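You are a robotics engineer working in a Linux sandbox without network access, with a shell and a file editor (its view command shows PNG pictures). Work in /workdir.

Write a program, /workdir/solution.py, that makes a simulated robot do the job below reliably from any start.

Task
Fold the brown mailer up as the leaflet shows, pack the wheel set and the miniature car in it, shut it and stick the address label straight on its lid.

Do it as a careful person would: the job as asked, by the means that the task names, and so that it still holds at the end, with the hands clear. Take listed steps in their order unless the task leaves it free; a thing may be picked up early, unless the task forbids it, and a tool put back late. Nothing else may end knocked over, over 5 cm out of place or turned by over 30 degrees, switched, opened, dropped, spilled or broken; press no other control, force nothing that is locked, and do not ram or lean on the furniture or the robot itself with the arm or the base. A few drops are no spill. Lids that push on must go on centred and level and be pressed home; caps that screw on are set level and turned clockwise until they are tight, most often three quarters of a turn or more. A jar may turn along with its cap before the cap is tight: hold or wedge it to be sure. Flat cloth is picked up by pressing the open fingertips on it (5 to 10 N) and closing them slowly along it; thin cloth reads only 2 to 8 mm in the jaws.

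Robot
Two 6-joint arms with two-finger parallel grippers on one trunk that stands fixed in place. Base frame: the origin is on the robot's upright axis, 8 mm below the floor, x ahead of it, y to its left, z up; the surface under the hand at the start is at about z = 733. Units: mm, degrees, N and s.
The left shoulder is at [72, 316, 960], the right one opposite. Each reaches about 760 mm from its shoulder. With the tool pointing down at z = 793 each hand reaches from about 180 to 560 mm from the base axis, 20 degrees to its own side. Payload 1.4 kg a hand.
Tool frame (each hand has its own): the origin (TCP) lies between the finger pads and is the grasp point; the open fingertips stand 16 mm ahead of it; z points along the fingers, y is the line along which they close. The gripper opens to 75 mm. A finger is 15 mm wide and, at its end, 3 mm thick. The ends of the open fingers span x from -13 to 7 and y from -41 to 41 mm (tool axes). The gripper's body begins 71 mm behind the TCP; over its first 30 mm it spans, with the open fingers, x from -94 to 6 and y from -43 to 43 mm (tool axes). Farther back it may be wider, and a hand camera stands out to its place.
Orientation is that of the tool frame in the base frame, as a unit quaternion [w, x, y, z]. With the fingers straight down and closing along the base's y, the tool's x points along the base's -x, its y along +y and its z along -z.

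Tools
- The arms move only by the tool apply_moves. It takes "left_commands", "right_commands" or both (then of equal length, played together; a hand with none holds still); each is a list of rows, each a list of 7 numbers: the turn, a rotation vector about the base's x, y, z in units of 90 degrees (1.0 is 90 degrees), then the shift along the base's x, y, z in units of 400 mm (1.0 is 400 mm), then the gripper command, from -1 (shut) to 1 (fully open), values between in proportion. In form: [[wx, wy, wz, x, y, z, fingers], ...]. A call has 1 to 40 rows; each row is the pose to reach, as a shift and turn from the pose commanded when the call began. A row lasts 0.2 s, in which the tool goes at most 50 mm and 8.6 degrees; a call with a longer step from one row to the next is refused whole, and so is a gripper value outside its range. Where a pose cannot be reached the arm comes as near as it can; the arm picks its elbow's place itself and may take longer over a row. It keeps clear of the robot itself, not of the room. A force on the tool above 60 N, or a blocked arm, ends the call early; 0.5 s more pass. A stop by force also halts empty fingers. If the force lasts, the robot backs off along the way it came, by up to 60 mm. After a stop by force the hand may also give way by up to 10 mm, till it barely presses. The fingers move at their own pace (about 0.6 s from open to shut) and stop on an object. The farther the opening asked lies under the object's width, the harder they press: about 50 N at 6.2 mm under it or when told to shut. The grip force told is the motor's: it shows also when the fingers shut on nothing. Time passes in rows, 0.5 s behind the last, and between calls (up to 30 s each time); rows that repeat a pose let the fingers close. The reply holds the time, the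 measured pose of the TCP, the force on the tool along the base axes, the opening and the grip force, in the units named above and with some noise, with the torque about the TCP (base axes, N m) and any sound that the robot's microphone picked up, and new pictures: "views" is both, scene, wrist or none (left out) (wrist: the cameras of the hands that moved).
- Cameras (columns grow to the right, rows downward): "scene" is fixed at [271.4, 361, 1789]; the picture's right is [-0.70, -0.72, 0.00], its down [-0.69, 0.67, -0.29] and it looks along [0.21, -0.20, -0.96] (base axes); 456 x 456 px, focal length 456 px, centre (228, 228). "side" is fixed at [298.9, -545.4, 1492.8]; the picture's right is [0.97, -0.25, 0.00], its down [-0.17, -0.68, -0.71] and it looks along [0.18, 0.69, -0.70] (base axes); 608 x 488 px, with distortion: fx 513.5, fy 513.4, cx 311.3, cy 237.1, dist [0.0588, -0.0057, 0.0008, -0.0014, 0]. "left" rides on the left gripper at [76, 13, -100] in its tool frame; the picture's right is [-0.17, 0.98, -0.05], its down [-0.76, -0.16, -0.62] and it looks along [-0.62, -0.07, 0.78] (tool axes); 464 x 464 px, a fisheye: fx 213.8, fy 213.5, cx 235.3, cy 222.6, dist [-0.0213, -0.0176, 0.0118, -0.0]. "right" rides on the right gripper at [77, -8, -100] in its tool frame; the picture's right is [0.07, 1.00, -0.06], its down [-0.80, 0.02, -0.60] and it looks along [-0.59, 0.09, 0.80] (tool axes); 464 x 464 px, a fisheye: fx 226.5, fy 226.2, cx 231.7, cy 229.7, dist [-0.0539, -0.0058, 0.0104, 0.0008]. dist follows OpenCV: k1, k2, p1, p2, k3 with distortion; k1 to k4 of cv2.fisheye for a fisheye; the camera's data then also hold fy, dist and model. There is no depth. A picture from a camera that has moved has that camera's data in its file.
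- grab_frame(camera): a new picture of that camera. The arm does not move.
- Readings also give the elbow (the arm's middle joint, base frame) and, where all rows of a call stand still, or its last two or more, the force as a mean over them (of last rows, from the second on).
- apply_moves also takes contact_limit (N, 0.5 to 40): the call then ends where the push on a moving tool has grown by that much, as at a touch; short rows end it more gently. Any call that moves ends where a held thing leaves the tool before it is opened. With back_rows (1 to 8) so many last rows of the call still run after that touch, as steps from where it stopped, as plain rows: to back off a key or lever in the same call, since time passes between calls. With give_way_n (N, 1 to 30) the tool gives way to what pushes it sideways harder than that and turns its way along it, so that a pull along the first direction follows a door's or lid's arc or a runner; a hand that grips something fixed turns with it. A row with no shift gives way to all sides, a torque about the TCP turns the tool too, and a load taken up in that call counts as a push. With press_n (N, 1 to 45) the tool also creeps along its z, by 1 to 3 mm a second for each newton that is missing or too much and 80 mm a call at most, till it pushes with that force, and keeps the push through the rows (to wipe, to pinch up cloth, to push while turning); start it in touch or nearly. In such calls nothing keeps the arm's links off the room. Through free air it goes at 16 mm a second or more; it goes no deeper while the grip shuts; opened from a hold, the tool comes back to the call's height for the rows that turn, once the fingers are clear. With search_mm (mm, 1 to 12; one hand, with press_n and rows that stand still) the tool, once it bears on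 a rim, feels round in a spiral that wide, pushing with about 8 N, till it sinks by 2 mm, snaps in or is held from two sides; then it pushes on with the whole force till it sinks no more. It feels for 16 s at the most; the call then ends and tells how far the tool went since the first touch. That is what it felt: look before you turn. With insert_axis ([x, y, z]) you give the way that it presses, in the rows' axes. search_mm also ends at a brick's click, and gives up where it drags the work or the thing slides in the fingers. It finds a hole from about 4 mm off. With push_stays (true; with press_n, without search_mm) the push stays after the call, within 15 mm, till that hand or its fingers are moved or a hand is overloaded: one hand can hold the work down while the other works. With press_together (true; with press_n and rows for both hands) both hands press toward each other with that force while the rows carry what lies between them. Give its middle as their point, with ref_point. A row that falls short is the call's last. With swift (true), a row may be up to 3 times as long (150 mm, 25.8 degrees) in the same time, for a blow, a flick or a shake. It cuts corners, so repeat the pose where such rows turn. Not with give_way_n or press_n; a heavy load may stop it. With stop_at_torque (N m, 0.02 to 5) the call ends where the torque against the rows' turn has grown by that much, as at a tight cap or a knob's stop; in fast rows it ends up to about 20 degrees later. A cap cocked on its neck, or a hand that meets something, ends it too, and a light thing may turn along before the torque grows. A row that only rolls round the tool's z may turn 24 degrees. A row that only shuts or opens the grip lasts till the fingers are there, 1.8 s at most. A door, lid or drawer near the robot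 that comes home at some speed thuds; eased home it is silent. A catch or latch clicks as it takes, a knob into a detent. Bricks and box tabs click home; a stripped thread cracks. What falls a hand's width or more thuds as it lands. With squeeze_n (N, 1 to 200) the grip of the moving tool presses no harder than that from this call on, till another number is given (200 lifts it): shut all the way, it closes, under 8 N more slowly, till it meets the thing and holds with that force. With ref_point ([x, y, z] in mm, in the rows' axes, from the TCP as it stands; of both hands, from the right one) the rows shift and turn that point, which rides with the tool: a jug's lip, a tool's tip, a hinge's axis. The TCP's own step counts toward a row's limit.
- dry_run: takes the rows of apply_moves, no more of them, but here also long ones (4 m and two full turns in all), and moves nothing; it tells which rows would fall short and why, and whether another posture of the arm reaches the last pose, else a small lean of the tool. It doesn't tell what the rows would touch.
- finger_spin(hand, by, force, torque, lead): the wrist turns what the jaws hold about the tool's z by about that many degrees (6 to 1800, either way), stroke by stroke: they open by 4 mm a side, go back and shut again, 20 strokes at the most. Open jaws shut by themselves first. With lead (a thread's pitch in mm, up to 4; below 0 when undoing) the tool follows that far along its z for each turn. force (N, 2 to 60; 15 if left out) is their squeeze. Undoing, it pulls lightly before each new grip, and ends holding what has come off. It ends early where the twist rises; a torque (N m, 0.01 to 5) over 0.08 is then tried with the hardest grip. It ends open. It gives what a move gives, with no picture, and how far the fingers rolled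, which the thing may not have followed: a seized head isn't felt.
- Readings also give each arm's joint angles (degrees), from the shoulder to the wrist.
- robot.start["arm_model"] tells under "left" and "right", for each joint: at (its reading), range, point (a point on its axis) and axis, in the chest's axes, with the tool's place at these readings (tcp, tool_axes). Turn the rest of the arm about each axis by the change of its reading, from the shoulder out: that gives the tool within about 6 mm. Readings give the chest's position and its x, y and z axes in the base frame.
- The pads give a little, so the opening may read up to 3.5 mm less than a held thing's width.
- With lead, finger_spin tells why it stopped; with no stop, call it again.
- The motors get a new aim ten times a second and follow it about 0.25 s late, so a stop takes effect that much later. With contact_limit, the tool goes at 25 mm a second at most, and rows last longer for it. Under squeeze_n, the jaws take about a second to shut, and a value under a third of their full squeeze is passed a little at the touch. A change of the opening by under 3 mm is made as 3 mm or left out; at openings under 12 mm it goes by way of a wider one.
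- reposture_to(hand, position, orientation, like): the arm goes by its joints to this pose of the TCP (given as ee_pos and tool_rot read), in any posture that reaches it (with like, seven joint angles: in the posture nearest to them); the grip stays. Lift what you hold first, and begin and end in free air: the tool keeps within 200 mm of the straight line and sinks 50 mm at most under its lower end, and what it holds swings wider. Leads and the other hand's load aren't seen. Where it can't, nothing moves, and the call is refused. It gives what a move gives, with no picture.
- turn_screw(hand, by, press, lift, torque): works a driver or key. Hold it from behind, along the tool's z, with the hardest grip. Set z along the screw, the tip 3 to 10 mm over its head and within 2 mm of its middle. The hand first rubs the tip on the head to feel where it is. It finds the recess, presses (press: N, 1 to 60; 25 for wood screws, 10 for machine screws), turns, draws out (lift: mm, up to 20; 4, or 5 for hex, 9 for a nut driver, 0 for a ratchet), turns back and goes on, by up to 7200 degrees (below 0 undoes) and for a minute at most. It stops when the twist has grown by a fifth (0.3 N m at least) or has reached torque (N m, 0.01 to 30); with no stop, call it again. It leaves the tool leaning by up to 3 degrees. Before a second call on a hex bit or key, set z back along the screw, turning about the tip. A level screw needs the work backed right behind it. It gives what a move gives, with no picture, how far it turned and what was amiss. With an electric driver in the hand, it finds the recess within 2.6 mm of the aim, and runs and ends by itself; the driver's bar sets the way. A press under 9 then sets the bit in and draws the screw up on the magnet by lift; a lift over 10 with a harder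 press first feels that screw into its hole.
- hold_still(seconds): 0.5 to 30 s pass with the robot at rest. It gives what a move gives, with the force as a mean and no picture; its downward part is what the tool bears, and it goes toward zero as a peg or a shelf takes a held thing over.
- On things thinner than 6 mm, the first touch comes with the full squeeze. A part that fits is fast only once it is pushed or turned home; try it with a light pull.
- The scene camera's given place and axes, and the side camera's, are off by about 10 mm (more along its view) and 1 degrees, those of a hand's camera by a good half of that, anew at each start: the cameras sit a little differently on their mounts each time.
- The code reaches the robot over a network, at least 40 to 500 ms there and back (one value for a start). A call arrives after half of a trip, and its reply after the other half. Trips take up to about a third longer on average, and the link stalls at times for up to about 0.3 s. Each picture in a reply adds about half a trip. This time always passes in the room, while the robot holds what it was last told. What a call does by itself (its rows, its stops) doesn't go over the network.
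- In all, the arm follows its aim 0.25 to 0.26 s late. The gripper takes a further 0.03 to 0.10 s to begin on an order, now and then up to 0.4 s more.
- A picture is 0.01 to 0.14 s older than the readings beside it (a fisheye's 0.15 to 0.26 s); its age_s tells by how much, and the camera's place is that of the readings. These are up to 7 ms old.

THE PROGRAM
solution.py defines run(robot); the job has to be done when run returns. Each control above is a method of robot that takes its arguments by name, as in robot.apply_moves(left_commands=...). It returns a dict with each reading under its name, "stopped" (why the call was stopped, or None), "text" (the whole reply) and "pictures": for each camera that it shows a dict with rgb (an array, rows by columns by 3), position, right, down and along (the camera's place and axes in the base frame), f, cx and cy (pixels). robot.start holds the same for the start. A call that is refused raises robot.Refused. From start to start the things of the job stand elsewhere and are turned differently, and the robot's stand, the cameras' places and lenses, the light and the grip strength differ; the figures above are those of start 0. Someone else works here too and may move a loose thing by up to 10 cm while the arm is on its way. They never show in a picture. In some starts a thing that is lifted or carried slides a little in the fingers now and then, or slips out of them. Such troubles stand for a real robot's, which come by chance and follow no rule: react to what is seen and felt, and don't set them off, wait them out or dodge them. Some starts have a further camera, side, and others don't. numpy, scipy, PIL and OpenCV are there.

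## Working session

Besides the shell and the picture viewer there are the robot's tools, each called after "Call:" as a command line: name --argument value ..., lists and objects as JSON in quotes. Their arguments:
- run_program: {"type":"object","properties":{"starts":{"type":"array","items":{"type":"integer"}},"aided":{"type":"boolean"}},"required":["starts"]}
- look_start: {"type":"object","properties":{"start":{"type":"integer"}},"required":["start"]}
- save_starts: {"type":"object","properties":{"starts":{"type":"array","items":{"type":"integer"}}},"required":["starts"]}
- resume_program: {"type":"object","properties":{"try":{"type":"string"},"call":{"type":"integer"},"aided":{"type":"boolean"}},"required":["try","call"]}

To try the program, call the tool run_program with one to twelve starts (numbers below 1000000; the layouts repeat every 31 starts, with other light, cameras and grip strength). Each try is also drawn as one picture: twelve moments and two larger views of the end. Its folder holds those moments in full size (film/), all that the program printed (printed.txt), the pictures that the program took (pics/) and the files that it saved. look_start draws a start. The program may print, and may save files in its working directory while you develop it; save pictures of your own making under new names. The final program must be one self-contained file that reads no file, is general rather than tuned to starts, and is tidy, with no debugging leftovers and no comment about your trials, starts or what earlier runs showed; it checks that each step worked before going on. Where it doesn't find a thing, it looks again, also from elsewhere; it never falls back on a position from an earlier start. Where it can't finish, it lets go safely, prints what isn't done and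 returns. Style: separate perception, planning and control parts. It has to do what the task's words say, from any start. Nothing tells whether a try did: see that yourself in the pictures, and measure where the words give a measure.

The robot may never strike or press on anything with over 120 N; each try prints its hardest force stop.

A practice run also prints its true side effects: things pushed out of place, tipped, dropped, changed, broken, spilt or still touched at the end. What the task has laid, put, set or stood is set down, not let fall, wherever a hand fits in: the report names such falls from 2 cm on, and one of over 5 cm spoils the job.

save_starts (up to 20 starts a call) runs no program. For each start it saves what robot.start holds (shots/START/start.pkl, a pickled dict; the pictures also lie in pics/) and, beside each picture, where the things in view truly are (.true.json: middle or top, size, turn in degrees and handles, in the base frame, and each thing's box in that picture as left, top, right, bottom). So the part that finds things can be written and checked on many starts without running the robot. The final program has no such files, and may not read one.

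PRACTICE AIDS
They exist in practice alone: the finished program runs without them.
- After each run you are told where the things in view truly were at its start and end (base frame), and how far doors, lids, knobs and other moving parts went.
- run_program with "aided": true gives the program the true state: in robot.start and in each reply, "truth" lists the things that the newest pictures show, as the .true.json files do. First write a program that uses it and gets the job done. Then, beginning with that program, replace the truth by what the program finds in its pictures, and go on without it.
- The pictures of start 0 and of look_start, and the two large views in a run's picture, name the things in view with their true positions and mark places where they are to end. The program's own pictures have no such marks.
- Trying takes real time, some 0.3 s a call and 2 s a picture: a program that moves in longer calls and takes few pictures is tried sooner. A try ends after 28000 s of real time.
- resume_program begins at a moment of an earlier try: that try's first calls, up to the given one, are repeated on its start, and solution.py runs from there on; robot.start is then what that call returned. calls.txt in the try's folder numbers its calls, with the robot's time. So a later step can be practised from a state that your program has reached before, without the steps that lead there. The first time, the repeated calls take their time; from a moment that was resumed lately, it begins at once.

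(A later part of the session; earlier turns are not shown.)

```bash
cd /workdir && cat src/10_geometry.py src/20_arm.py src/30_mailer.py src/35_things.py
```

```text
import re
from contextlib import contextmanager, suppress
from copy import copy
from functools import cached_property
from itertools import islice, product

import cv2
import numpy as np
from scipy.ndimage import minimum_filter
from scipy.optimize import least_squares
from scipy.spatial import ConvexHull, cKDTree
from scipy.spatial.transform import Rotation

# =====================================================================================================
# Geometry
# =====================================================================================================

X, Y, Z = np.eye(3)
LEFT, RIGHT = 'left', 'right'
HANDS = (LEFT, RIGHT)
SIDE = {LEFT: 1, RIGHT: -1}
OTHER = {LEFT: RIGHT, RIGHT: LEFT}


class Failure(Exception):
    """A step that could not be done."""


class Mishap(Exception):
    """A move that went wrong; the step may be tried again."""


def vec(*values):
    return np.array(values, float)


def unit(v):
    v = np.asarray(v, float)
    return v / (np.linalg.norm(v, axis=-1, keepdims=True) + 1e-12)


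def cos(degrees):
    return np.cos(np.radians(degrees))


def sin(degrees):
    return np.sin(np.radians(degrees))


def bearing(v):
    return np.degrees(np.arctan2(v[1], v[0]))


def wrap(degrees, period=360.0):
    return (degrees + period / 2) % period - period / 2


def turn(rotation_vector):
    """Rotation matrix of a rotation vector in degrees."""
    return cv2.Rodrigues(np.radians(np.asarray(rotation_vector, float)))[0]


def turn_vector(matrix):
    return np.degrees(Rotation.from_matrix(matrix).as_rotvec())


class Pose:
    """A rigid transform; `pose @ x` applies it to another pose or to points."""

    def __init__(self, p=(0, 0, 0), R=None):
        self.p = np.array(p, float)
        self.R = np.eye(3) if R is None else R

    def __matmul__(self, other):
        if isinstance(other, Pose):
            return Pose(self.R @ other.p + self.p, self.R @ other.R)
        return np.asarray(other, float) @ self.R.T + self.p

    def inverse(self):
        return Pose(-self.R.T @ self.p, self.R.T)

    def shifted(self, by):
        return Pose(self.p + by, self.R)

    def toward(self, other, share):
        return Pose(self.p + share * (other.p - self.p), turn(share * turn_vector(other.R @ self.R.T)) @ self.R)

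    def gap(self, other):
        """Distance and angle to another pose."""
        return np.linalg.norm(other.p - self.p), np.linalg.norm(turn_vector(other.R @ self.R.T))

    @property
    def yaw(self):
        return bearing(self.R[:, 0])


def level_pose(x, y, z, yaw):
    return Pose((x, y, z), turn(yaw * Z))


def level_grid(frame, half_x, half_y, step):
    """Points of a level plane round the origin of a frame, x along the rows of the array and y along its columns."""
    xs, ys = np.meshgrid(np.arange(-half_x, half_x + 1e-6, step), np.arange(-half_y, half_y + 1e-6, step), indexing='ij')
    return frame @ np.stack([xs, ys, np.zeros_like(xs)], axis=-1)


def box_distance(points, half_size):
    """How far points are from a box round the origin; below zero inside."""
    beyond = np.abs(points) - half_size
    return np.linalg.norm(np.maximum(beyond, 0), axis=-1) + np.minimum(beyond.max(axis=-1), 0)


def nudged(pose, change):
    """The pose, shifted and turned in its own axes."""
    return pose @ Pose(change[:3], turn(change[3:]))


def difference(pose, other):
    """The nudge that leads from one pose to the other."""
    change = pose.inverse() @ other
    return np.r_[change.p, np.degrees(cv2.Rodrigues(change.R)[0][:, 0])]

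# =====================================================================================================
# Models: the arms
# =====================================================================================================

SHOULDER_OFFSET, UPPER_ARM, FOREARM, FOREARM_OFFSET, WRIST = 20.0, 264.1, 245.0, 59.9, 73.8
WRIST_TO_TCP = vec(44.0, 0, 166.5)
TCP_TO_TIP = vec(0, 0, 16.0)
JOINT_RANGE = np.array([[-148, 173], [-88, 118], [2, 175], [-88, 88], [2, 178], [-118, 118]], float)
STRETCHED_ELBOW, JOINT_RESERVE = 28.0, 4.0
JOINT_STIFFNESS = np.radians([78, 75, 78, 11, 10.5, 10])
LASTING_STRENGTH, BRIEF_STRENGTH = vec(15, 15, 15, 5.6, 5.4, 5), vec(18, 18, 18, 5.6, 5.4, 5)
JOINT_GIVE = vec(0.07, 0.06, 0.06, 0.33, 0.33, 0.33)
JOINT_FRICTION = vec(0.12, 0.22, 0.25, 0.21, 0.2, 0.15)
BODY = ((vec(0, 0, 838), vec(152, 447, 29)), (vec(0, 0, 1006), vec(105, 270, 50)))
OPEN = 75.0
CAMERA_HULL = np.array([(92, y, z) for y in (-28, 28) for z in (-108, -150)], float)


def arm_foot(hand):
    return vec(60, 300 * SIDE[hand], 960)


def arm_chain(hand, q):
    """Pose of the TCP, and a point and the axis of each joint, at the joint angles q."""
    s = SIDE[hand]
    r1 = turn(-s * q[0] * Z)
    r2, r3, r4 = (r1 @ turn(pitch * Y) for pitch in np.cumsum(q[1:4]))
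    r5 = r4 @ turn(-s * (q[4] - 90) * X)
    r6 = r5 @ turn(-s * q[5] * Z)
    points = np.cumsum([arm_foot(hand), r1[:, 0] * SHOULDER_OFFSET, r2[:, 2] * UPPER_ARM,
                        r3 @ (-FOREARM_OFFSET, 0, FOREARM), r4[:, 2] * WRIST, np.zeros(3)], axis=0)
    axes = np.array([-s * Z, r1[:, 1], r1[:, 1], r1[:, 1], -s * r4[:, 0], -s * r5[:, 2]])
    return Pose(points[4] + r6 @ WRIST_TO_TCP, r6), points, axes


def arm_joints(hand, p, R):
    """Joint angles for a pose of the TCP, or for arrays of poses; an elbow angle under its range means too far."""
    s = SIDE[hand]
    x, y, z = np.moveaxis(p - R @ WRIST_TO_TCP - arm_foot(hand), -1, 0)
    yaw = np.arctan2(y, x)
    aside = np.cos(yaw)[..., None] * R[..., 1, :] - np.sin(yaw)[..., None] * R[..., 0, :]
    pitch = np.arctan2(np.cos(yaw) * R[..., 0, 2] + np.sin(yaw) * R[..., 1, 2], R[..., 2, 2]) % (2 * np.pi)
    out = np.hypot(x, y) - SHOULDER_OFFSET - WRIST * np.sin(pitch)
    up = z - WRIST * np.cos(pitch)
    fore = np.hypot(FOREARM, FOREARM_OFFSET)
    stretch = (out ** 2 + up ** 2 - UPPER_ARM ** 2 - fore ** 2) / (2 * UPPER_ARM * fore)
    bend = np.arccos(np.clip(stretch, -1, 1))
    shoulder = np.arctan2(out, up) - np.arctan2(fore * np.sin(bend), UPPER_ARM + fore * np.cos(bend))
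    elbow = bend + np.arctan2(FOREARM_OFFSET, FOREARM) - np.maximum(stretch - 1, 0)
    return np.degrees(np.stack([-s * yaw, shoulder, elbow, pitch - shoulder - elbow,
                                np.pi / 2 + s * np.arcsin(np.clip(aside[..., 2], -1, 1)),
                                -s * np.arctan2(aside[..., 0], aside[..., 1])], axis=-1))


def reserves(hand, p, R, offsets=0.0):
    """Degrees that are left to each joint limit at a pose of the TCP; last, the gap to the robot's body in units of 3 mm."""
    q = arm_joints(hand, p, R) - offsets
    yaw, pitch, wrist = -SIDE[hand] * q[..., 0], q[..., 1:4].sum(axis=-1), p - R @ WRIST_TO_TCP
    forearm = wrist - WRIST * np.stack([sin(pitch) * cos(yaw), sin(pitch) * sin(yaw), cos(pitch)], axis=-1)
    balls = ((forearm, 56), (wrist, 39), (p + R @ vec(-44, 0, -74), 70), (p + R @ vec(84, 0, -137), 20))
    gap = np.min([box_distance(centre - middle, half) - radius for centre, radius in balls for middle, half in BODY], axis=0)
    return np.concatenate([q - JOINT_RANGE[:, 0], JOINT_RANGE[:, 1] - q, q[..., 2:3] - STRETCHED_ELBOW, gap[..., None] / 3], axis=-1)


def gripper_hull(opening):
    """Outer points of the fingers and of the gripper's body, from the point between the fingertips, in tool axes."""
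    half = opening / 2
    corners = [(7, half + 2.4, 0), (-7, half + 2.4, 0), (-26, half + 7, 20), (7, half + 13, 40), (-46, half + 13, 40),
               (-70, half + 15, 55), (7, 32, 70), (-100, 30, 65), (7, 62, 78), (-44, 66, 75), (-95, 62, 78), (7, 62, 102),
               (-18, 62, 90), (-44, 62, 102), (-70, 62, 90), (-95, 62, 102), (-12, 32, 200), (-76, 32, 200)]
    return np.array([(x, side * y, -back) for x, y, back in corners for side in (-1, 1)], float)


def gravity_torques(hand, q):
    """Rough torque of the arm's own weight at each joint, N m."""
    tcp, points, axes = arm_chain(hand, q)
    centres = np.vstack([(points[1:4] + points[2:5]) / 2, points[4] + 20 * tcp.R[:, 2], points[4] + 85 * tcp.R[:, 2]])
    weights = vec(1.3, 1.0, 0.45, 0.4, 0.55) * 9.81e-3
    carried = np.arange(1, 6)[None, :] >= np.arange(6)[:, None]
    levers = ((centres[None] - points[:, None]) * (carried * weights)[..., None]).sum(axis=1)
    return levers[:, 0] * axes[:, 1] - levers[:, 1] * axes[:, 0]


def push_torques(hand, q, point, force):
    """Torque of each joint, N m, for a force on a point of the tool."""
    _, points, axes = arm_chain(hand, q)
    return np.cross(axes, point - points) @ force / 1000


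class ArmErrors:
    """How an arm and its camera truly stand, against what its motors read."""

    OFFSET, SAG, PLAY, FOOT, LEAN, EYE = (slice(a, b) for a, b in ((0, 6), (6, 12), (12, 18), (18, 21), (21, 23), (23, 29)))
    TYPICAL = np.r_[np.zeros(6), 0, 0.05, 0.05, 0.25, 0.1, 0, 0.13, 0.0, 0.0, 0.05, 0.07, 0.09,
                    np.zeros(4), -0.5, np.zeros(6)]
    SPREAD = np.r_[0.7, 0.7, 0.7, 2.5, 2.5, 2.5, 1e-3, 0.04, 0.06, 0.3, 0.4, 1e-3, np.full(6, 0.06),
                   5, 4, 3, 0.25, 0.3, 3.5, 3.5, 8, 0.35, 0.35, 0.35]

    def __init__(self, hand, values=None):
        self.hand = hand
        self.values = self.TYPICAL.copy() if values is None else values
        lean = turn(np.r_[self.values[self.LEAN], 0])
        self.foot = Pose(arm_foot(hand) - lean @ arm_foot(hand) + self.values[self.FOOT], lean)
        self.eye = Pose(self.values[self.EYE][:3], turn(self.values[self.EYE][3:]))

    def joint_errors(self, load, heading):
        return self.values[self.OFFSET] + self.values[self.SAG] * load - self.values[self.PLAY] * heading

    def true_tcp(self, q, heading, load=None):
        """True pose of the TCP at read joint angles; heading is the way each joint last moved."""
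        load = gravity_torques(self.hand, q) if load is None else load
        return self.foot @ arm_chain(self.hand, q + self.joint_errors(load, heading))[0]

    def true_joints(self, tip):
        tcp = self.foot.inverse() @ tip @ Pose(-TCP_TO_TIP)
        return arm_joints(self.hand, tcp.p, tcp.R)

    def reserves(self, tip):
        tcp = self.foot.inverse() @ tip @ Pose(-TCP_TO_TIP)
        return reserves(self.hand, tcp.p, tcp.R, self.values[self.OFFSET])

    def within_reach(self, tip):
        """The pose itself, or turned about the fingertips as little as the joints and the body ask for."""
        if self.reserves(tip).min() >= JOINT_RESERVE:
            return tip

        def misfit(lean):
            return np.r_[lean, 8 * np.minimum(self.reserves(Pose(tip.p, turn(lean) @ tip.R)) - JOINT_RESERVE, 0)]

        outward = np.cross(unit((tip.p - arm_foot(self.hand)) * (1, 1, 0)), Z)
        first = next((lean for lean in range(2, 70, 4)
                      if self.true_joints(Pose(tip.p, turn(lean * outward) @ tip.R))[2] > STRETCHED_ELBOW), 0)
        leaning = Pose(tip.p, turn(least_squares(misfit, first * outward, max_nfev=15).x) @ tip.R)
        if self.reserves(leaning)[:-1].min() < 1:
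            raise Mishap('the %s hand cannot reach %s' % (self.hand, tip.p.round()))
        return leaning


# =====================================================================================================
# Models: the mailer
#
# Its frame lies on the table under the middle of its floor: u along its length, v toward the lid, w up.
# =====================================================================================================

CARD = 3.0
HALF_LENGTH, HALF_DEPTH, HEIGHT = 88.3, 53.5, 64.7
EAR_HINGE, WING_HINGE, TOP_HINGE, INNER_HINGE, INNER_EDGE = 85.0, 77.0, 151.4, 158.1, 220.0
LID_HINGE, FLAP_HINGE, FLAP_EDGE = 116.7, 220.3, 276.0
END = {LEFT: -1, RIGHT: 1}


class Panel:
    """A flat piece of the blank, hinged to its parent along a crease across `outward`, that far from the middle."""

    def __init__(self, parent, outward, crease, outline):
        self.parent, self.axis, self.pivot = parent, np.cross(outward, Z), crease * outward + CARD / 2 * Z
        corners = np.c_[np.array(outline, float), np.full(len(outline), CARD / 2)]
        if np.cross(corners, np.roll(corners, -1, axis=0))[:, 2].sum() < 0:
            corners = corners[::-1]
        self.rim, self.marks, self.tangents = trace(corners)
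        self.sides = ConvexHull(corners[:, :2]).equations

    def fold(self, angle):
        rotation = turn(angle * self.axis)
        return Pose(self.pivot - rotation @ self.pivot, rotation)

    def hides(self, points, eye):
        """Which points, given in the frame of the flat panel, it hides from an eye."""
        depth, height = points[:, 2] - CARD / 2, eye[2] - CARD / 2
        crossing = points + (eye - points) * (depth / (depth - height + 1e-9))[:, None]
        return (depth * np.sign(height) < -1) & np.all(crossing[:, :2] @ self.sides[:, :2].T + self.sides[:, 2] < 2, axis=1)


def trace(corners, spacing=5.0):
    """A closed outline in short pieces; and points along its longer sides, with their directions."""
    rim, marks, tangents = [], [], []
    for start, end in zip(corners, np.roll(corners, -1, axis=0)):
        length, along = np.linalg.norm(end - start), unit(end - start)
        rim += list(np.linspace(start, end, 1 + int(length / 15), endpoint=False))
        for distance in np.linspace(3, length - 3, int(length / spacing)) if length >= 10 else ():
            marks.append(start + distance * along)
            tangents.append(along)
    return np.array(rim), np.array(marks), np.array(tangents)


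def cut_panels():
    def whole(half):
        return half + [(-u, v) for u, v in half[::-1]]

    flap_corner = [(50.5 + 22 * cos(a), 254 + 22 * sin(a)) for a in range(0, 91, 18)]
    panels = {
        'floor': Panel(None, X, 0, whole([(HALF_LENGTH, -HALF_DEPTH), (HALF_LENGTH, HALF_DEPTH)])),
        'front': Panel('floor', -Y, HALF_DEPTH,
                       whole([(4, -107.5), (10, -116.6), (EAR_HINGE, -116.6), (EAR_HINGE, -HALF_DEPTH)])),
        'back': Panel('floor', Y, HALF_DEPTH, whole([(EAR_HINGE, HALF_DEPTH), (EAR_HINGE, LID_HINGE)])),
        'lid': Panel('back', Y, LID_HINGE, whole([(WING_HINGE, LID_HINGE), (WING_HINGE, FLAP_HINGE)])),
        'flap': Panel('lid', Y, FLAP_HINGE, whole([(72.5, FLAP_HINGE)] + flap_corner))}
    ear = [(EAR_HINGE, 56.5), (135, 60), (135, 99), (110, 113), (EAR_HINGE, 114)]
    wing = [(WING_HINGE, 119.5), (90, 122), (100, 127), (110, 135), (120, 146), (131, 161), (131, 192), (WING_HINGE, 212)]
    inner = [(INNER_HINGE, 50), (INNER_EDGE, 48), (INNER_EDGE, 39), (223.5, 37), (223.5, 19), (INNER_EDGE, 17)]
    for side, end in END.items():
        for name, parent, crease, outline in (
                ('front ear', 'front', EAR_HINGE, [(u, -v) for u, v in ear]),
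                ('back ear', 'back', EAR_HINGE, ear),
                ('wing', 'lid', WING_HINGE, wing),
                ('outer', 'floor', HALF_LENGTH, [(HALF_LENGTH, HALF_DEPTH), (TOP_HINGE, HALF_DEPTH)]),
                ('top', side + ' outer', TOP_HINGE, [(TOP_HINGE, 50), (INNER_HINGE, 50)]),
                ('inner', side + ' top', INNER_HINGE, inner)):
            if name in ('outer', 'top', 'inner'):
                outline = outline + [(u, -v) for u, v in outline[::-1]]
            panels[side + ' ' + name] = Panel(parent, end * X, crease, [(end * u, v) for u, v in outline])
    return panels


PANELS = cut_panels()


class Mailer:
    """Where the mailer stands and how far each panel is folded."""

    def __init__(self, pose, angles=None):
        self.pose, self.angles = pose, dict(angles or {})

    def folded(self, angles):
        return Mailer(self.pose, {**self.angles, **angles})

    @property
    def lid_lean(self):
        """How far the lid leans forward from upright."""
        return self.angles['back'] + self.angles['lid'] - 90

    @cached_property
    def panel_poses(self):
        poses = {None: self.pose}
        for name, panel in PANELS.items():
            angle = self.angles.get(name, 0)
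            poses[name] = poses[panel.parent] @ panel.fold(angle) if angle else poses[panel.parent]
        return [(panel, poses[name]) for name, panel in PANELS.items()]

    def rims(self):
        return [pose @ panel.rim for panel, pose in self.panel_poses]

    def edges(self):
        """Points along the panels' edges, the edges' directions, and the step from there to a face of the card."""
        parts = [(pose @ panel.marks, panel.tangents @ pose.R.T, np.tile(CARD / 2 * pose.R[:, 2], (len(panel.marks), 1)))
                 for panel, pose in self.panel_poses]
        return [np.vstack(column) for column in zip(*parts)]

    def hides(self, points, eye):
        return np.any([panel.hides(pose.inverse() @ points, pose.inverse() @ eye) for panel, pose in self.panel_poses], axis=0)


# =====================================================================================================
# Models: the other things on the table
# =====================================================================================================

WHEEL_SET, CAR = 'wheel set', 'miniature car'
FEEDER_SIZE, LABEL_SIZE, LABEL_ON_FEEDER = vec(120, 118, 75), vec(54, 80), vec(0, -43, 75)
GOODS_HEIGHT, USUAL_TABLE_HEIGHT = 19.0, 727.0


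class Block:
    """A box-shaped thing; its pose is that of the middle of its foot."""

    def __init__(self, pose, size):
        self.pose, self.size = pose, np.array(size, float)

    def distance(self, points):
        return box_distance(self.pose.inverse() @ points, self.size * (0.5, 0.5, 1))

    def footprint(self):
        return level_grid(self.pose, *self.size[:2] / 2, self.size[1] / 4).reshape(-1, 3)


class Table:
    """The free part of the table; its origin lies at the near left corner, with x toward the leaflet."""

    def __init__(self, pose, depth, feeder):
        self.pose, self.depth, self.feeder = pose, depth, feeder

    def margin(self, points):
        """How far points lie inside the near and the left edge."""
        local = self.pose.inverse() @ points
        return np.minimum(local[..., 0], -local[..., 1])

    def clearance(self, points):
        """How far points are from the label feeder and the leaflet."""
        return np.minimum(self.feeder.distance(points), self.depth - (self.pose.inverse() @ points)[..., 0])
```

```bash
cd /workdir && cat src/50_paths.py src/52_folds.py
```

```text
# =====================================================================================================
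# Planning: poses and paths of the fingertips
# =====================================================================================================

FAST, BRISK, SLOW, CREEP = 200.0, 100.0, 45.0, 20.0
FULL_SQUEEZE = 200


class Step:
    """A waypoint: pose of the fingertips, opening (None keeps it), and a force to exert so far behind the tips."""

    def __init__(self, pose, grip=None, push=(0, 0, 0), behind=0.0):
        self.pose, self.grip, self.push, self.behind = pose, grip, np.array(push, float), behind

    def toward(self, other, share):
        return Step(self.pose.toward(other.pose, share), self.grip + share * (other.grip - self.grip),
                    self.push + share * (other.push - self.push), max(self.behind, other.behind))

    def within(self, frame):
        return Step(frame @ self.pose, self.grip, frame.R @ self.push, self.behind)


class Move:
    """Steps or poses for one hand in one go, then `rest` rows at rest; with `snap` the new opening is asked for at once."""

    def __init__(self, hand, steps, speed=SLOW, rest=0, snap=False, **options):
        self.hand, self.steps = hand, [step if isinstance(step, Step) else Step(step) for step in steps]
        self.options = dict(options, speed=speed, rest=rest, snap=snap)


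def pointing(tip, camera, lean=(0, 0)):
    """Fingers down at a point, the camera on the given side, the hand leaning by so many degrees along x and y."""
    side = unit((camera[0], camera[1], 0))
    return Pose(tip, turn(np.cross(Z, (lean[0], lean[1], 0))) @ np.array([side, np.cross(side, Z), -Z]).T)


def viewing(arm, target, distance, camera, lean):
    """A pose from which the camera sees the target past the fingers; it lies nearer or farther where it has to."""
    homeward = unit((arm_foot(arm.hand) - target)[:2])
    poses = []
    for extra in sorted(range(-44, 50, 4), key=abs):
        pose = pointing(target, unit(camera[:2]) + max(extra, 0) / 80 * homeward, vec(*lean[:2]) + extra * homeward)
        back = distance + 1.5 * max(extra, 0)
        poses.append(Pose(pose @ (0.25 * back - 47, 0, -back), pose.R))
    return max(poses, key=lambda pose: min(arm.reserves(pose).min(), JOINT_RESERVE + 1))


def resting(hand, table_height):
    return pointing((230, 500 * SIDE[hand], table_height + 250), (-1, -0.5 * SIDE[hand]))


FIRST_VIEWS = ((0, 25, 0), (75, 15, 15), (60, -10, 35), (0, 10, 40), (-80, 5, 25), (-70, 35, 0), (-10, 10, -12))
WORKING_VIEWS = ((0, 0, 0), (80, 20, 15), (75, -15, 15), (70, 0, 48), (0, 0, 45), (10, 32, 40), (-90, 0, 25), (-80, 45, 0),
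                 (0, 45, 0), (0, 20, -15))


def calibration_views(arm, blank, views, distance):
    """Views of the blank; each is given as the camera's turn inward and the lean toward the robot and outward."""
    side, target = SIDE[arm.hand], blank.pose @ (0, 55, 0)
    axes = turn((bearing(target - arm_foot(arm.hand)) + 38 * side) * Z)
    return [viewing(arm, target, distance, axes @ (-cos(roll), -side * sin(roll), 0), axes @ (-back, side * out, 0))
            for roll, back, out in views]


# =====================================================================================================
# Planning: the folds, as moves in the mailer's frame
#
# The long walls are folded with the lid toward the left arm, all the rest with the lid away from the robot.
# A crease keeps about two thirds of a bend that is held for some seconds, so each panel is taken far past its place.
# =====================================================================================================

CROSSWISE, FACING = 0.0, -90.0
NEAR_END, NEAR_SIDE = (-1, 0), (0, -1)
DWELL = 25
OVER_LID = pointing(Z, X, (-10, 0)).R


def spring(stiffness, angle, radius):
    """Force with which a panel pushes back, that far from its crease."""
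    return stiffness * np.radians(np.clip(angle, 0, 0.42 * max(angle, 0) + 7)) / radius


def beside_long_wall(hand):
    return Move(hand, [Step(pointing((-30, 250 * SIDE[hand], 170), NEAR_END, (-10, 20 * SIDE[hand])), 0)], FAST)


def beside_end(hand, distance=230):
    return Move(hand, [Step(pointing((distance * END[hand], -40, 150), NEAR_SIDE, (15 * END[hand], -15)), 0)], FAST)


def hold_down(hand, spot, camera, lean, force, grip=0, height=40, level=0.0):
    tip = pointing((*spot, level), camera, lean)
    tip.p[2] += CARD / 2 + np.abs(tip.R[2, :2]) @ (7, grip / 2 + 2.4)
    return [Move(hand, [Step(tip.shifted(height * Z), grip)], FAST), Move(hand, [tip.shifted(8 * Z)], BRISK),
            Move(hand, [tip, Step(tip, grip, -force * Z)], rest=1)]


def prise(hand, panel):
    """One finger holds the card down just inside a crease; the other takes the panel by its edge and rolls it up."""
    end = END[hand]
    crease, outward, width, camera, lean = {
        'flap': (FLAP_HINGE * Y, Y, FLAP_EDGE - FLAP_HINGE, NEAR_END, (-10, 0)),
        'front': (vec(-45, -HALF_DEPTH, 0), -Y, 63.1, NEAR_END, (-24, 0)),
        'inner': (end * TOP_HINGE * X, end * X, INNER_EDGE - TOP_HINGE, NEAR_SIDE, (0, -22))}[panel]
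    span, wide = min(width + 6.4, OPEN), min(width + 14, OPEN)

    def at(roll, grip, down=0.0, inward=0.0, out=0.0, up=0.0):
        rolled = turn(np.cross(outward, Z) * (roll - 2.3))
        axes = rolled @ pointing(Z, camera, lean).R
        tip = crease + (out - 6.4) * outward + (CARD / 2 + up + 7 * abs(axes[2, 0])) * Z + rolled @ outward * span / 2
        return Step(Pose(tip, axes), grip, -inward * outward - down * Z)

    return [Move(hand, [at(-4, span, out=7, up=90)], FAST), Move(hand, [at(-4, span, out=7, up=20)], BRISK),
            Move(hand, [at(-4, span, out=7, up=5), at(-4, span, 2, out=7, up=5)], rest=1),
            Move(hand, [at(-4, span, 1.5, 3 if panel == 'inner' else 1.5, up=5)], CREEP, rest=1),
            Move(hand, [at(0, span, 3, 2), at(2, span, 30, 3)], rest=1),
            Move(hand, [at(roll, 0, 30) for roll in np.linspace(3, 44, 6)], snap=True, squeeze_n=9),
            Move(hand, [at(roll, 0, 30) for roll in (34, 24, 15)]),
            Move(hand, [at(15, wide, 10), at(15, wide, 5, out=3)], rest=2, snap=True, squeeze_n=FULL_SQUEEZE),
            Move(hand, [at(15, wide, out=3, up=5), at(15, wide, out=10, up=15), at(5, wide, out=10, up=90)], BRISK)]


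def on_long_wall(outward, u, angle, radius, lean, push=1.0):
    """Shut fingers against the outside of the back or front wall."""
    along, inward = vec(0, outward * cos(angle), sin(angle)), vec(0, -outward * sin(angle), cos(angle))
    tip = vec(u, outward * HALF_DEPTH, 0) + radius * along - inward * (0, 4, 3)
    return Step(pointing(tip, NEAR_END, (0, outward * lean)), 0, push * spring(170, angle, radius) * inward)


def overfold(hand, u, sweep, effort):
    outward, first_lean, lean = SIDE[hand], sweep[0][2], sweep[-1][2]
    pressed = Step(on_long_wall(outward, u, 151, 47, lean - 5).pose, 0, effort * vec(0, -7 * outward, -16))
    back = [on_long_wall(outward, u, angle, 47, np.interp(angle, [60, 145], [first_lean, lean]), 0) for angle in (145, 130, 110, 90, 60)]
    return [Move(hand, [on_long_wall(outward, u, *place) for place in sweep]), Move(hand, [pressed], rest=DWELL), Move(hand, back)]


def take_flap():
    def under(angle, grip, lean, radius=42):
        finger = vec(-30, FLAP_HINGE + radius * cos(angle), radius * sin(angle))
        return Step(pointing(finger + vec(0, -cos(lean), sin(lean)) * max(grip - CARD, 0) / 2, NEAR_END, (0, lean)), grip)

    outside = under(5, 22, 45, 70)
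    return [Move(LEFT, [Step(outside.pose.shifted(40 * Z), 22)], FAST),
            Move(LEFT, [outside, under(7, 22, 45), under(25, 22, 48), under(38, 22, 52)]), Move(LEFT, [under(38, 0, 52)], rest=2)]


def swing_lid():
    """Raises the back wall by the flap, with lid and wall drawn taut, so that only the wall's own crease bends."""
    def at(angle, taut=1.0):
        along, lean = vec(0, cos(angle), sin(angle)), np.interp(angle, [0, 40, 130], [52, 50, 10]) if taut else 10
        tip = vec(-30, HALF_DEPTH, 0) + 166 * along + 42 * vec(0, sin(lean), cos(lean))
        return Step(pointing(tip, NEAR_END, (0, lean)), 0, taut * (6 * along + spring(170, angle, 120) * np.cross(X, along)))

    last = at(80, 0).pose
    return [Move(LEFT, [at(angle) for angle in range(0, 141, 10)], BRISK, rest=DWELL),
            Move(LEFT, [at(angle, 0) for angle in range(130, 79, -10)], BRISK), Move(LEFT, [Step(last, 50)], rest=2),
            Move(LEFT, [last.shifted(60 * Z), last.shifted((0, 130, 50))], BRISK)]


def set_back_wall(effort):
    sweep = ((60, 47, 55, 0), (75, 45, 52, 0), (90, 45, 42, 0.4), (110, 45, 35, 0.8), (130, 45, 30), (140, 45, 25))
    return [Move(LEFT, [on_long_wall(1, -20, 40, 130, 45, 0), on_long_wall(1, -20, 45, 75, 55, 0)], FAST),
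            *overfold(LEFT, -20, sweep, effort), beside_long_wall(LEFT)]


def set_front_wall(effort):
    """The wall is raised at its near end, where the leaning hand has room, and bent over beyond the hand that holds the floor."""
    outside = [pointing((-35, -HALF_DEPTH - out, w), NEAR_END, (0, -45)) for out, w in ((78, 40), (73, 4), (58, 4))]
    up = [on_long_wall(-1, -35, *place) for place in ((20, 54, 55), (35, 50, 60), (50, 47, 55), (70, 45, 45), (90, 45, 40), (70, 47, 40, 0),
                                                      (45, 47, 40, 0))]
    sweep = ((45, 47, 40, 0), (70, 46, 40, 0.6), (90, 45, 40), (110, 45, 40), (125, 45, 40), (140, 45, 40))
    return [Move(RIGHT, [Step(outside[0], 0)], FAST), Move(RIGHT, outside[1:] + up), *overfold(RIGHT, 45, sweep, effort),
            beside_long_wall(RIGHT)]


def grip_front_wall(hand, u=45, w=36, lean=25, force=10):
    """The hand comes in from the front, leaning out of the way of a flap that overhangs the box."""
    end = END[hand]

    def at(aside, v, up, forward):
        return pointing((end * (u + aside), v, w + up), (end, 0), (end * lean, forward))

    tip = at(0, -HALF_DEPTH, 0, 2)
    return [Move(hand, [Step(at(60, -100, 70, -20), 40), at(5, -62, 48, -22)], FAST), Move(hand, [at(0, -50, 2, -18), tip], BRISK),
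            Move(hand, [Step(tip, 0)], rest=3, squeeze_n=FULL_SQUEEZE), Move(hand, [Step(tip, 0, -force * Z)])]


def grip_end_wall(hand):
    tip = pointing((85 * END[hand], -5, 35), NEAR_SIDE, (0, -25))
    return [Move(hand, [Step(tip.shifted((0, -15, 55)), 36)], FAST), Move(hand, [tip], BRISK),
            Move(hand, [Step(tip, 0)], rest=3, squeeze_n=25), Move(hand, [Step(tip, 0, -12 * Z)])]


def fold_ear(hand, wall):
    end, outward = END[hand], {'front': -1, 'back': 1}[wall]
    leans = {'front': ((15, 15, 15, 15), (-30, -17, -10, 5)), 'back': ((30, 25, 20, 10), (5, -12, -20, -30))}[wall]

    def at(angle, radius=38, push=1.0, up=0.0):
        behind = vec(end * sin(angle), outward * cos(angle), 0)
        tip = vec(end * (EAR_HINGE + radius * cos(angle)), outward * (55 - radius * sin(angle)), 16 + up)
        lean = [np.interp(angle, [0, 60, 90, 150], values) for values in leans] * vec(end, 1)
        return Step(pointing(tip + behind * (CARD / 2 + np.abs(behind) @ (7, 2.4, 0)), (-end, -0.27), lean), 0,
                    -push * spring(57, angle, radius) * behind)

    return [Move(hand, [at(0, 100, up=70), at(-50, 70, up=60)], FAST), Move(hand, [at(-50, 50)], BRISK),
            Move(hand, [at(angle) for angle in range(-45, 91, 15)]), Move(hand, [at(angle) for angle in range(105, 166, 15)], rest=DWELL),
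            Move(hand, [at(angle, push=0) for angle in range(150, 89, -15)]), Move(hand, [at(90, push=0, up=65)], BRISK)]


def draw_walls_in(hand):
    """Folding the ears has eased the long walls outward; the fingers draw them back by the tops of the ears."""
    def at(angle, force=0.0, up=0.0):
        v, w = HALF_DEPTH + 64.5 * cos(angle + 35.5), 64.5 * sin(angle + 35.5) + 5 + up
        return Step(pointing((64 * END[hand], 0, w), (-END[hand], 0), (44 * END[hand], 0)), min(OPEN, 2 * v - 2), -force * Z)

    return [Move(hand, [Step(pointing((130 * END[hand], -20, 110), (-END[hand], 0), (35 * END[hand], 0)), 60), at(79, up=25)], FAST),
            Move(hand, [at(79), at(79, 8)], rest=2), Move(hand, [at(84, 8), at(88, 8)], CREEP, rest=3),
            Move(hand, [at(92, 8), at(96, 8)], CREEP, rest=3), Move(hand, [at(96), at(96, up=45)])]


def on_end_wall(hand, out, w, lean, span=0.0, push=(0, 0), tilt=1.0):
    """One finger so far outside an end of the floor and so high, the other one a span farther out."""
    end = END[hand]
    leaning = turn(end * lean * Y)
    axes = leaning @ pointing(Z, NEAR_SIDE, (0, -20 - 27 * tilt)).R
    tip = vec(end * (HALF_LENGTH + out), 38 * tilt - 8, w) + leaning @ (end * span / 2, 0, 0)
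    return Step(Pose(tip, axes), span, (end * push[0], 0, push[1]))


def astride_end_wall(hand, span=0.0, force=0.0, lean=0.0, up=0.0):
    """The fingers on both sides of the doubled wall, shut or a span apart, and the palm on its top."""
    width = max(span, 9.7)
    step = on_end_wall(hand, 2 - width * cos(lean), 20 + up + width * sin(lean), lean, width)
    return Step(step.pose, span, -force * Z, behind=74)


def roll_end_wall(hand, lying):
    """Raises the outer wall, from flat or from half up, and leads the inner wall down over the ears."""
    def between(inner, outer, push=(0, 0)):
        across = vec(*outer) - inner
        return on_end_wall(hand, *inner, -bearing(across), min(OPEN, np.hypot(*across)), push)

    under = [on_end_wall(hand, *place, tilt=0) for place in ((145, 45, 30), (140, 4, 30), (124, 4, 30), (114, 12, 37), (106, 24, 46))]
    up = [on_end_wall(hand, out, w, lean, 0, (-w / 150, out / 150), tilt)
          for out, w, lean, tilt in ((96, 44, 53, 0.1), (78, 68, 60, 0.3), (50, 90, 62, 0.7), (12, 103, 60, 1))]
    over = []
    for angle in range(15, 106, 15):
        out, w, radius = (np.interp(angle, [0, 90, 135], values) for values in ((4, 2, -2), (68, 66, 68), (40, 36, 39)))
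        outer = np.interp(angle, [15, 45, 135], [25, 8, 4]), np.interp(angle, [15, 90, 135], [50, 30, 15])
        over.append(between((out - radius * sin(angle), w + radius * cos(angle)), outer, (-2 * cos(angle), -2 * sin(angle))))
    over += [between((-34, 48), (3, 20), (1, -2)), between((-28, 38), (3, 18), (2, -3))]
    over += [astride_end_wall(hand, span, 3, lean) for span, lean in ((34, 30), (30, 20), (28, 10), (28, 0))]
    path = under + up + over if lying else [between((50, 90), (80, 22)), between((0, 98), (30, 30))] + over[2:]
    return [Move(hand, path[:1], FAST), Move(hand, path[1:], rest=2)]


def square_end_wall(hand):
    """The palm bends the top strip square; a slanting strip wedges on the ears."""
    apart = astride_end_wall(hand, 28, 3)
    return [Move(hand, [apart], rest=2, squeeze_n=FULL_SQUEEZE), Move(hand, [astride_end_wall(hand, 28, 20)], rest=DWELL),
            Move(hand, [apart], rest=1)]


def squeeze_end_wall(hand):
    return [Move(hand, [astride_end_wall(hand, force=3)], rest=5, snap=True, squeeze_n=10)]


def ease_end_wall(hand, up):
    """The tabs jam on the floor unless the fingers draw the inner wall up a little as they squeeze it."""
    return [Move(hand, [astride_end_wall(hand, up=up)], rest=3, squeeze_n=min(50, 8 + 4 * up))]


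def press_end_wall(hand, force):
    """The palm presses the wall down, the fingers only guiding it, so that its tabs enter the floor."""
    light, hard = (astride_end_wall(hand, force=value) for value in (10, force))
    firm = light.toward(hard, 0.7)
    return [Move(hand, [light], rest=2, squeeze_n=6), Move(hand, [firm] * 5 + [hard] * 10 + [light], rest=2, strength=BRIEF_STRENGTH)]


def leave_end_wall(hand):
    free = [pointing((u * END[hand], v, w), NEAR_SIDE, (0, -25)) for u, v, w in ((80, -10, 40), (85, -25, 95))]
    return [Move(hand, [astride_end_wall(hand)]), Move(hand, [astride_end_wall(hand, 40)], rest=2, squeeze_n=FULL_SQUEEZE),
            Move(hand, free, BRISK)]


def flap_hinge(lid):
    return vec(0, HALF_DEPTH, HEIGHT) + (FLAP_HINGE - LID_HINGE) * vec(0, -sin(lid), cos(lid))


def on_flap(turned, lid, grip=0.0, out=0.0):
    """The left hand, from the end of the box, on the flap that is turned forward from upright."""
    return Step(Pose(flap_hinge(lid), turn(turned * X)) @ pointing((-35 - out, 0, 32 + 0.7 * out), X, (-55, 0)), grip)


def crease_flap(lid, flap):
    """Leaves the lid upright. The flap is bent no more than needed, since its spring holds the lid shut."""
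    bend = np.linspace((lid + flap, lid), (86, -38), 9)
    return [Move(LEFT, [on_flap(lid + flap, lid, 50, out=100)], FAST), Move(LEFT, [on_flap(lid + flap, lid, 50)], BRISK),
            Move(LEFT, [on_flap(lid + flap, lid)], rest=3), Move(LEFT, [on_flap(*angles) for angles in bend], BRISK, rest=DWELL),
            Move(LEFT, [on_flap(80, lid) for lid in (-20, -5, 8)], BRISK), Move(LEFT, [on_flap(78, -2), on_flap(78, -2, 50)], rest=2),
            Move(LEFT, [on_flap(78, -2, 50, out=110)], BRISK), Move(LEFT, [on_flap(5, 0, OPEN, out=130)], FAST)]


def raise_lid(start, flap):
    """Shut fingers lead the half open lid back by the edge of its flap."""
    def at(lid, ahead=0.0, up=0.0):
        edge = flap_hinge(lid) + (FLAP_EDGE - FLAP_HINGE) * vec(0, -sin(lid + flap), cos(lid + flap))
        return Step(pointing(edge + (-15, 3 - ahead, up - 24), X, (-10, -15)), 0)

    return [Move(LEFT, [at(start, 30, 70)], FAST), Move(LEFT, [at(start, 30)], BRISK),
            Move(LEFT, [at(lid) for lid in np.linspace(start, -30, 8)], rest=DWELL), Move(LEFT, [at(5, 30), at(5, 30, 50)])]


def crease_wing(hand):
    """One finger sweeps the wing round to the lid while the other backs the lid."""
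    end = END[hand]

    def at(angle, push=1.0, out=0.0, radius=41):
        u, v = WING_HINGE + radius * cos(angle) + 4 * sin(angle) + out, HALF_DEPTH - radius * sin(angle) + 4 * cos(angle)
        span = OPEN if angle < 90 else min(OPEN, np.interp(angle, [90, 110], [75, 56]) - v)
        force = push * spring(110, angle, radius)
        return Step(pointing((end * u, v + span / 2, 123 + 0.6 * out), (-end, 0), (55 * end, 0)), span,
                    (-end * force * sin(angle), -force * max(cos(angle), 0), 0))

    return [Move(hand, [at(-20, out=60)], FAST), Move(hand, [at(-20)], BRISK), Move(hand, [at(angle) for angle in range(0, 91, 15)]),
            Move(hand, [at(angle) for angle in (*range(100, 161, 10), 165)], rest=DWELL),
            Move(hand, [at(angle, 0) for angle in range(150, 89, -15)]), Move(hand, [at(90, 0, out=90)], BRISK)]


def on_lid(lid):
    """A point on the outside of the lid, and its normal."""
    normal = vec(0, cos(lid), sin(lid))
    return flap_hinge(lid) + 45 * vec(0, sin(lid), -cos(lid)) + CARD / 2 * normal - 15 * X, normal


def tuck_flap_in(start, flap_at_rest):
    """Astride the flap's crease the left hand bends the flap down; then it lowers the lid till the flap is behind the front wall."""
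    def astride(lid, flap, radius, slack=0.0, down=3.0, up=0.0):
        (behind, normal), along = on_lid(lid), vec(0, -sin(lid + flap), cos(lid + flap))
        on_the_flap = flap_hinge(lid) + radius * along - CARD / 2 * np.cross(X, along) - 15 * X
        leaning = turn(max(-12, bearing((behind - on_the_flap)[1:])) * X)
        span = min(OPEN, (behind - on_the_flap) @ normal / (leaning[:, 1] @ normal) + slack)
        return Step(Pose(on_the_flap + leaning[:, 1] * span / 2 + up * Z, leaning @ OVER_LID), span,
                    down * np.cross(normal, X) - 2.4 * (not slack) * normal)

    above, touching = (astride(start, np.clip(flap_at_rest, 50, 75), 42, 20, 0, up) for up in (30, 0))
    return [Move(LEFT, [Step(pointing((-170, -20, 230), X, (-30, 0)), OPEN), above], FAST),
            Move(LEFT, [touching, astride(start + 3, 85, 42, 18, 1.5), astride(8, 105, 42, 12, 2.5), astride(12, 120, 42, 6)]),
            Move(LEFT, [astride(*place) for place in ((20, 120, 42), (35, 120, 42), (50, 120, 40), (64, 118, 36), (74, 110, 30, 0, 2))])]


def press_lid():
    def at(lid, lean, force, span=OPEN):
        (point, normal), leaning = on_lid(lid), turn(lean * X)
        return Step(Pose(point - leaning[:, 1] * span / 2, leaning @ OVER_LID), span, -force * normal)

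    return [Move(LEFT, [at(78, 14, 4, 54), at(80, 3, 4.5)], rest=2),
            Move(LEFT, [at(85, 5, 5), at(90, 10, 6)], CREEP, rest=3), Move(LEFT, [at(90, 10, 20)], rest=DWELL),
            Move(LEFT, [at(90, 10, 0), at(80, 10, 0)], CREEP), Move(LEFT, [at(80, 10, 0).pose.shifted(80 * Z)], BRISK)]


HOLD_FOR_LID = hold_down(RIGHT, (10, -20), NEAR_END, (0, -52), 35)
HOLD_FOR_BACK_WALL = hold_down(RIGHT, (-10, -46), NEAR_END, (0, -54), 25, height=12)
HOLD_FOR_FRONT_WALL = [Move(LEFT, [pointing((-50, v, w), NEAR_END, (-10, 0)) for v, w in ((130, 270), (-15, 265), (-15, 100))], FAST),
                       *hold_down(LEFT, (-50, 14), NEAR_END, (-12, -2), 45, height=50)]
HOLD_FOR_EARS = hold_down(RIGHT, (150, -15), NEAR_SIDE, (0, -22), 28, grip=40, height=80)
HOLD_FOR_ROLLING = hold_down(RIGHT, (45, -15), NEAR_SIDE, (20, -24), 20, height=80)
HOLD_BY_RIGHT_RIM = hold_down(RIGHT, (82.5, -25), NEAR_SIDE, (45, -5), 18, level=HEIGHT - CARD)
HOLD_BY_LEFT_WALL = grip_end_wall(LEFT)
HOLD_BY_FRONT_WALL = {hand: grip_front_wall(hand) for hand in HANDS}
GRIP_FOR_TURNING = grip_front_wall(LEFT, u=30, w=32, lean=14, force=1)
```

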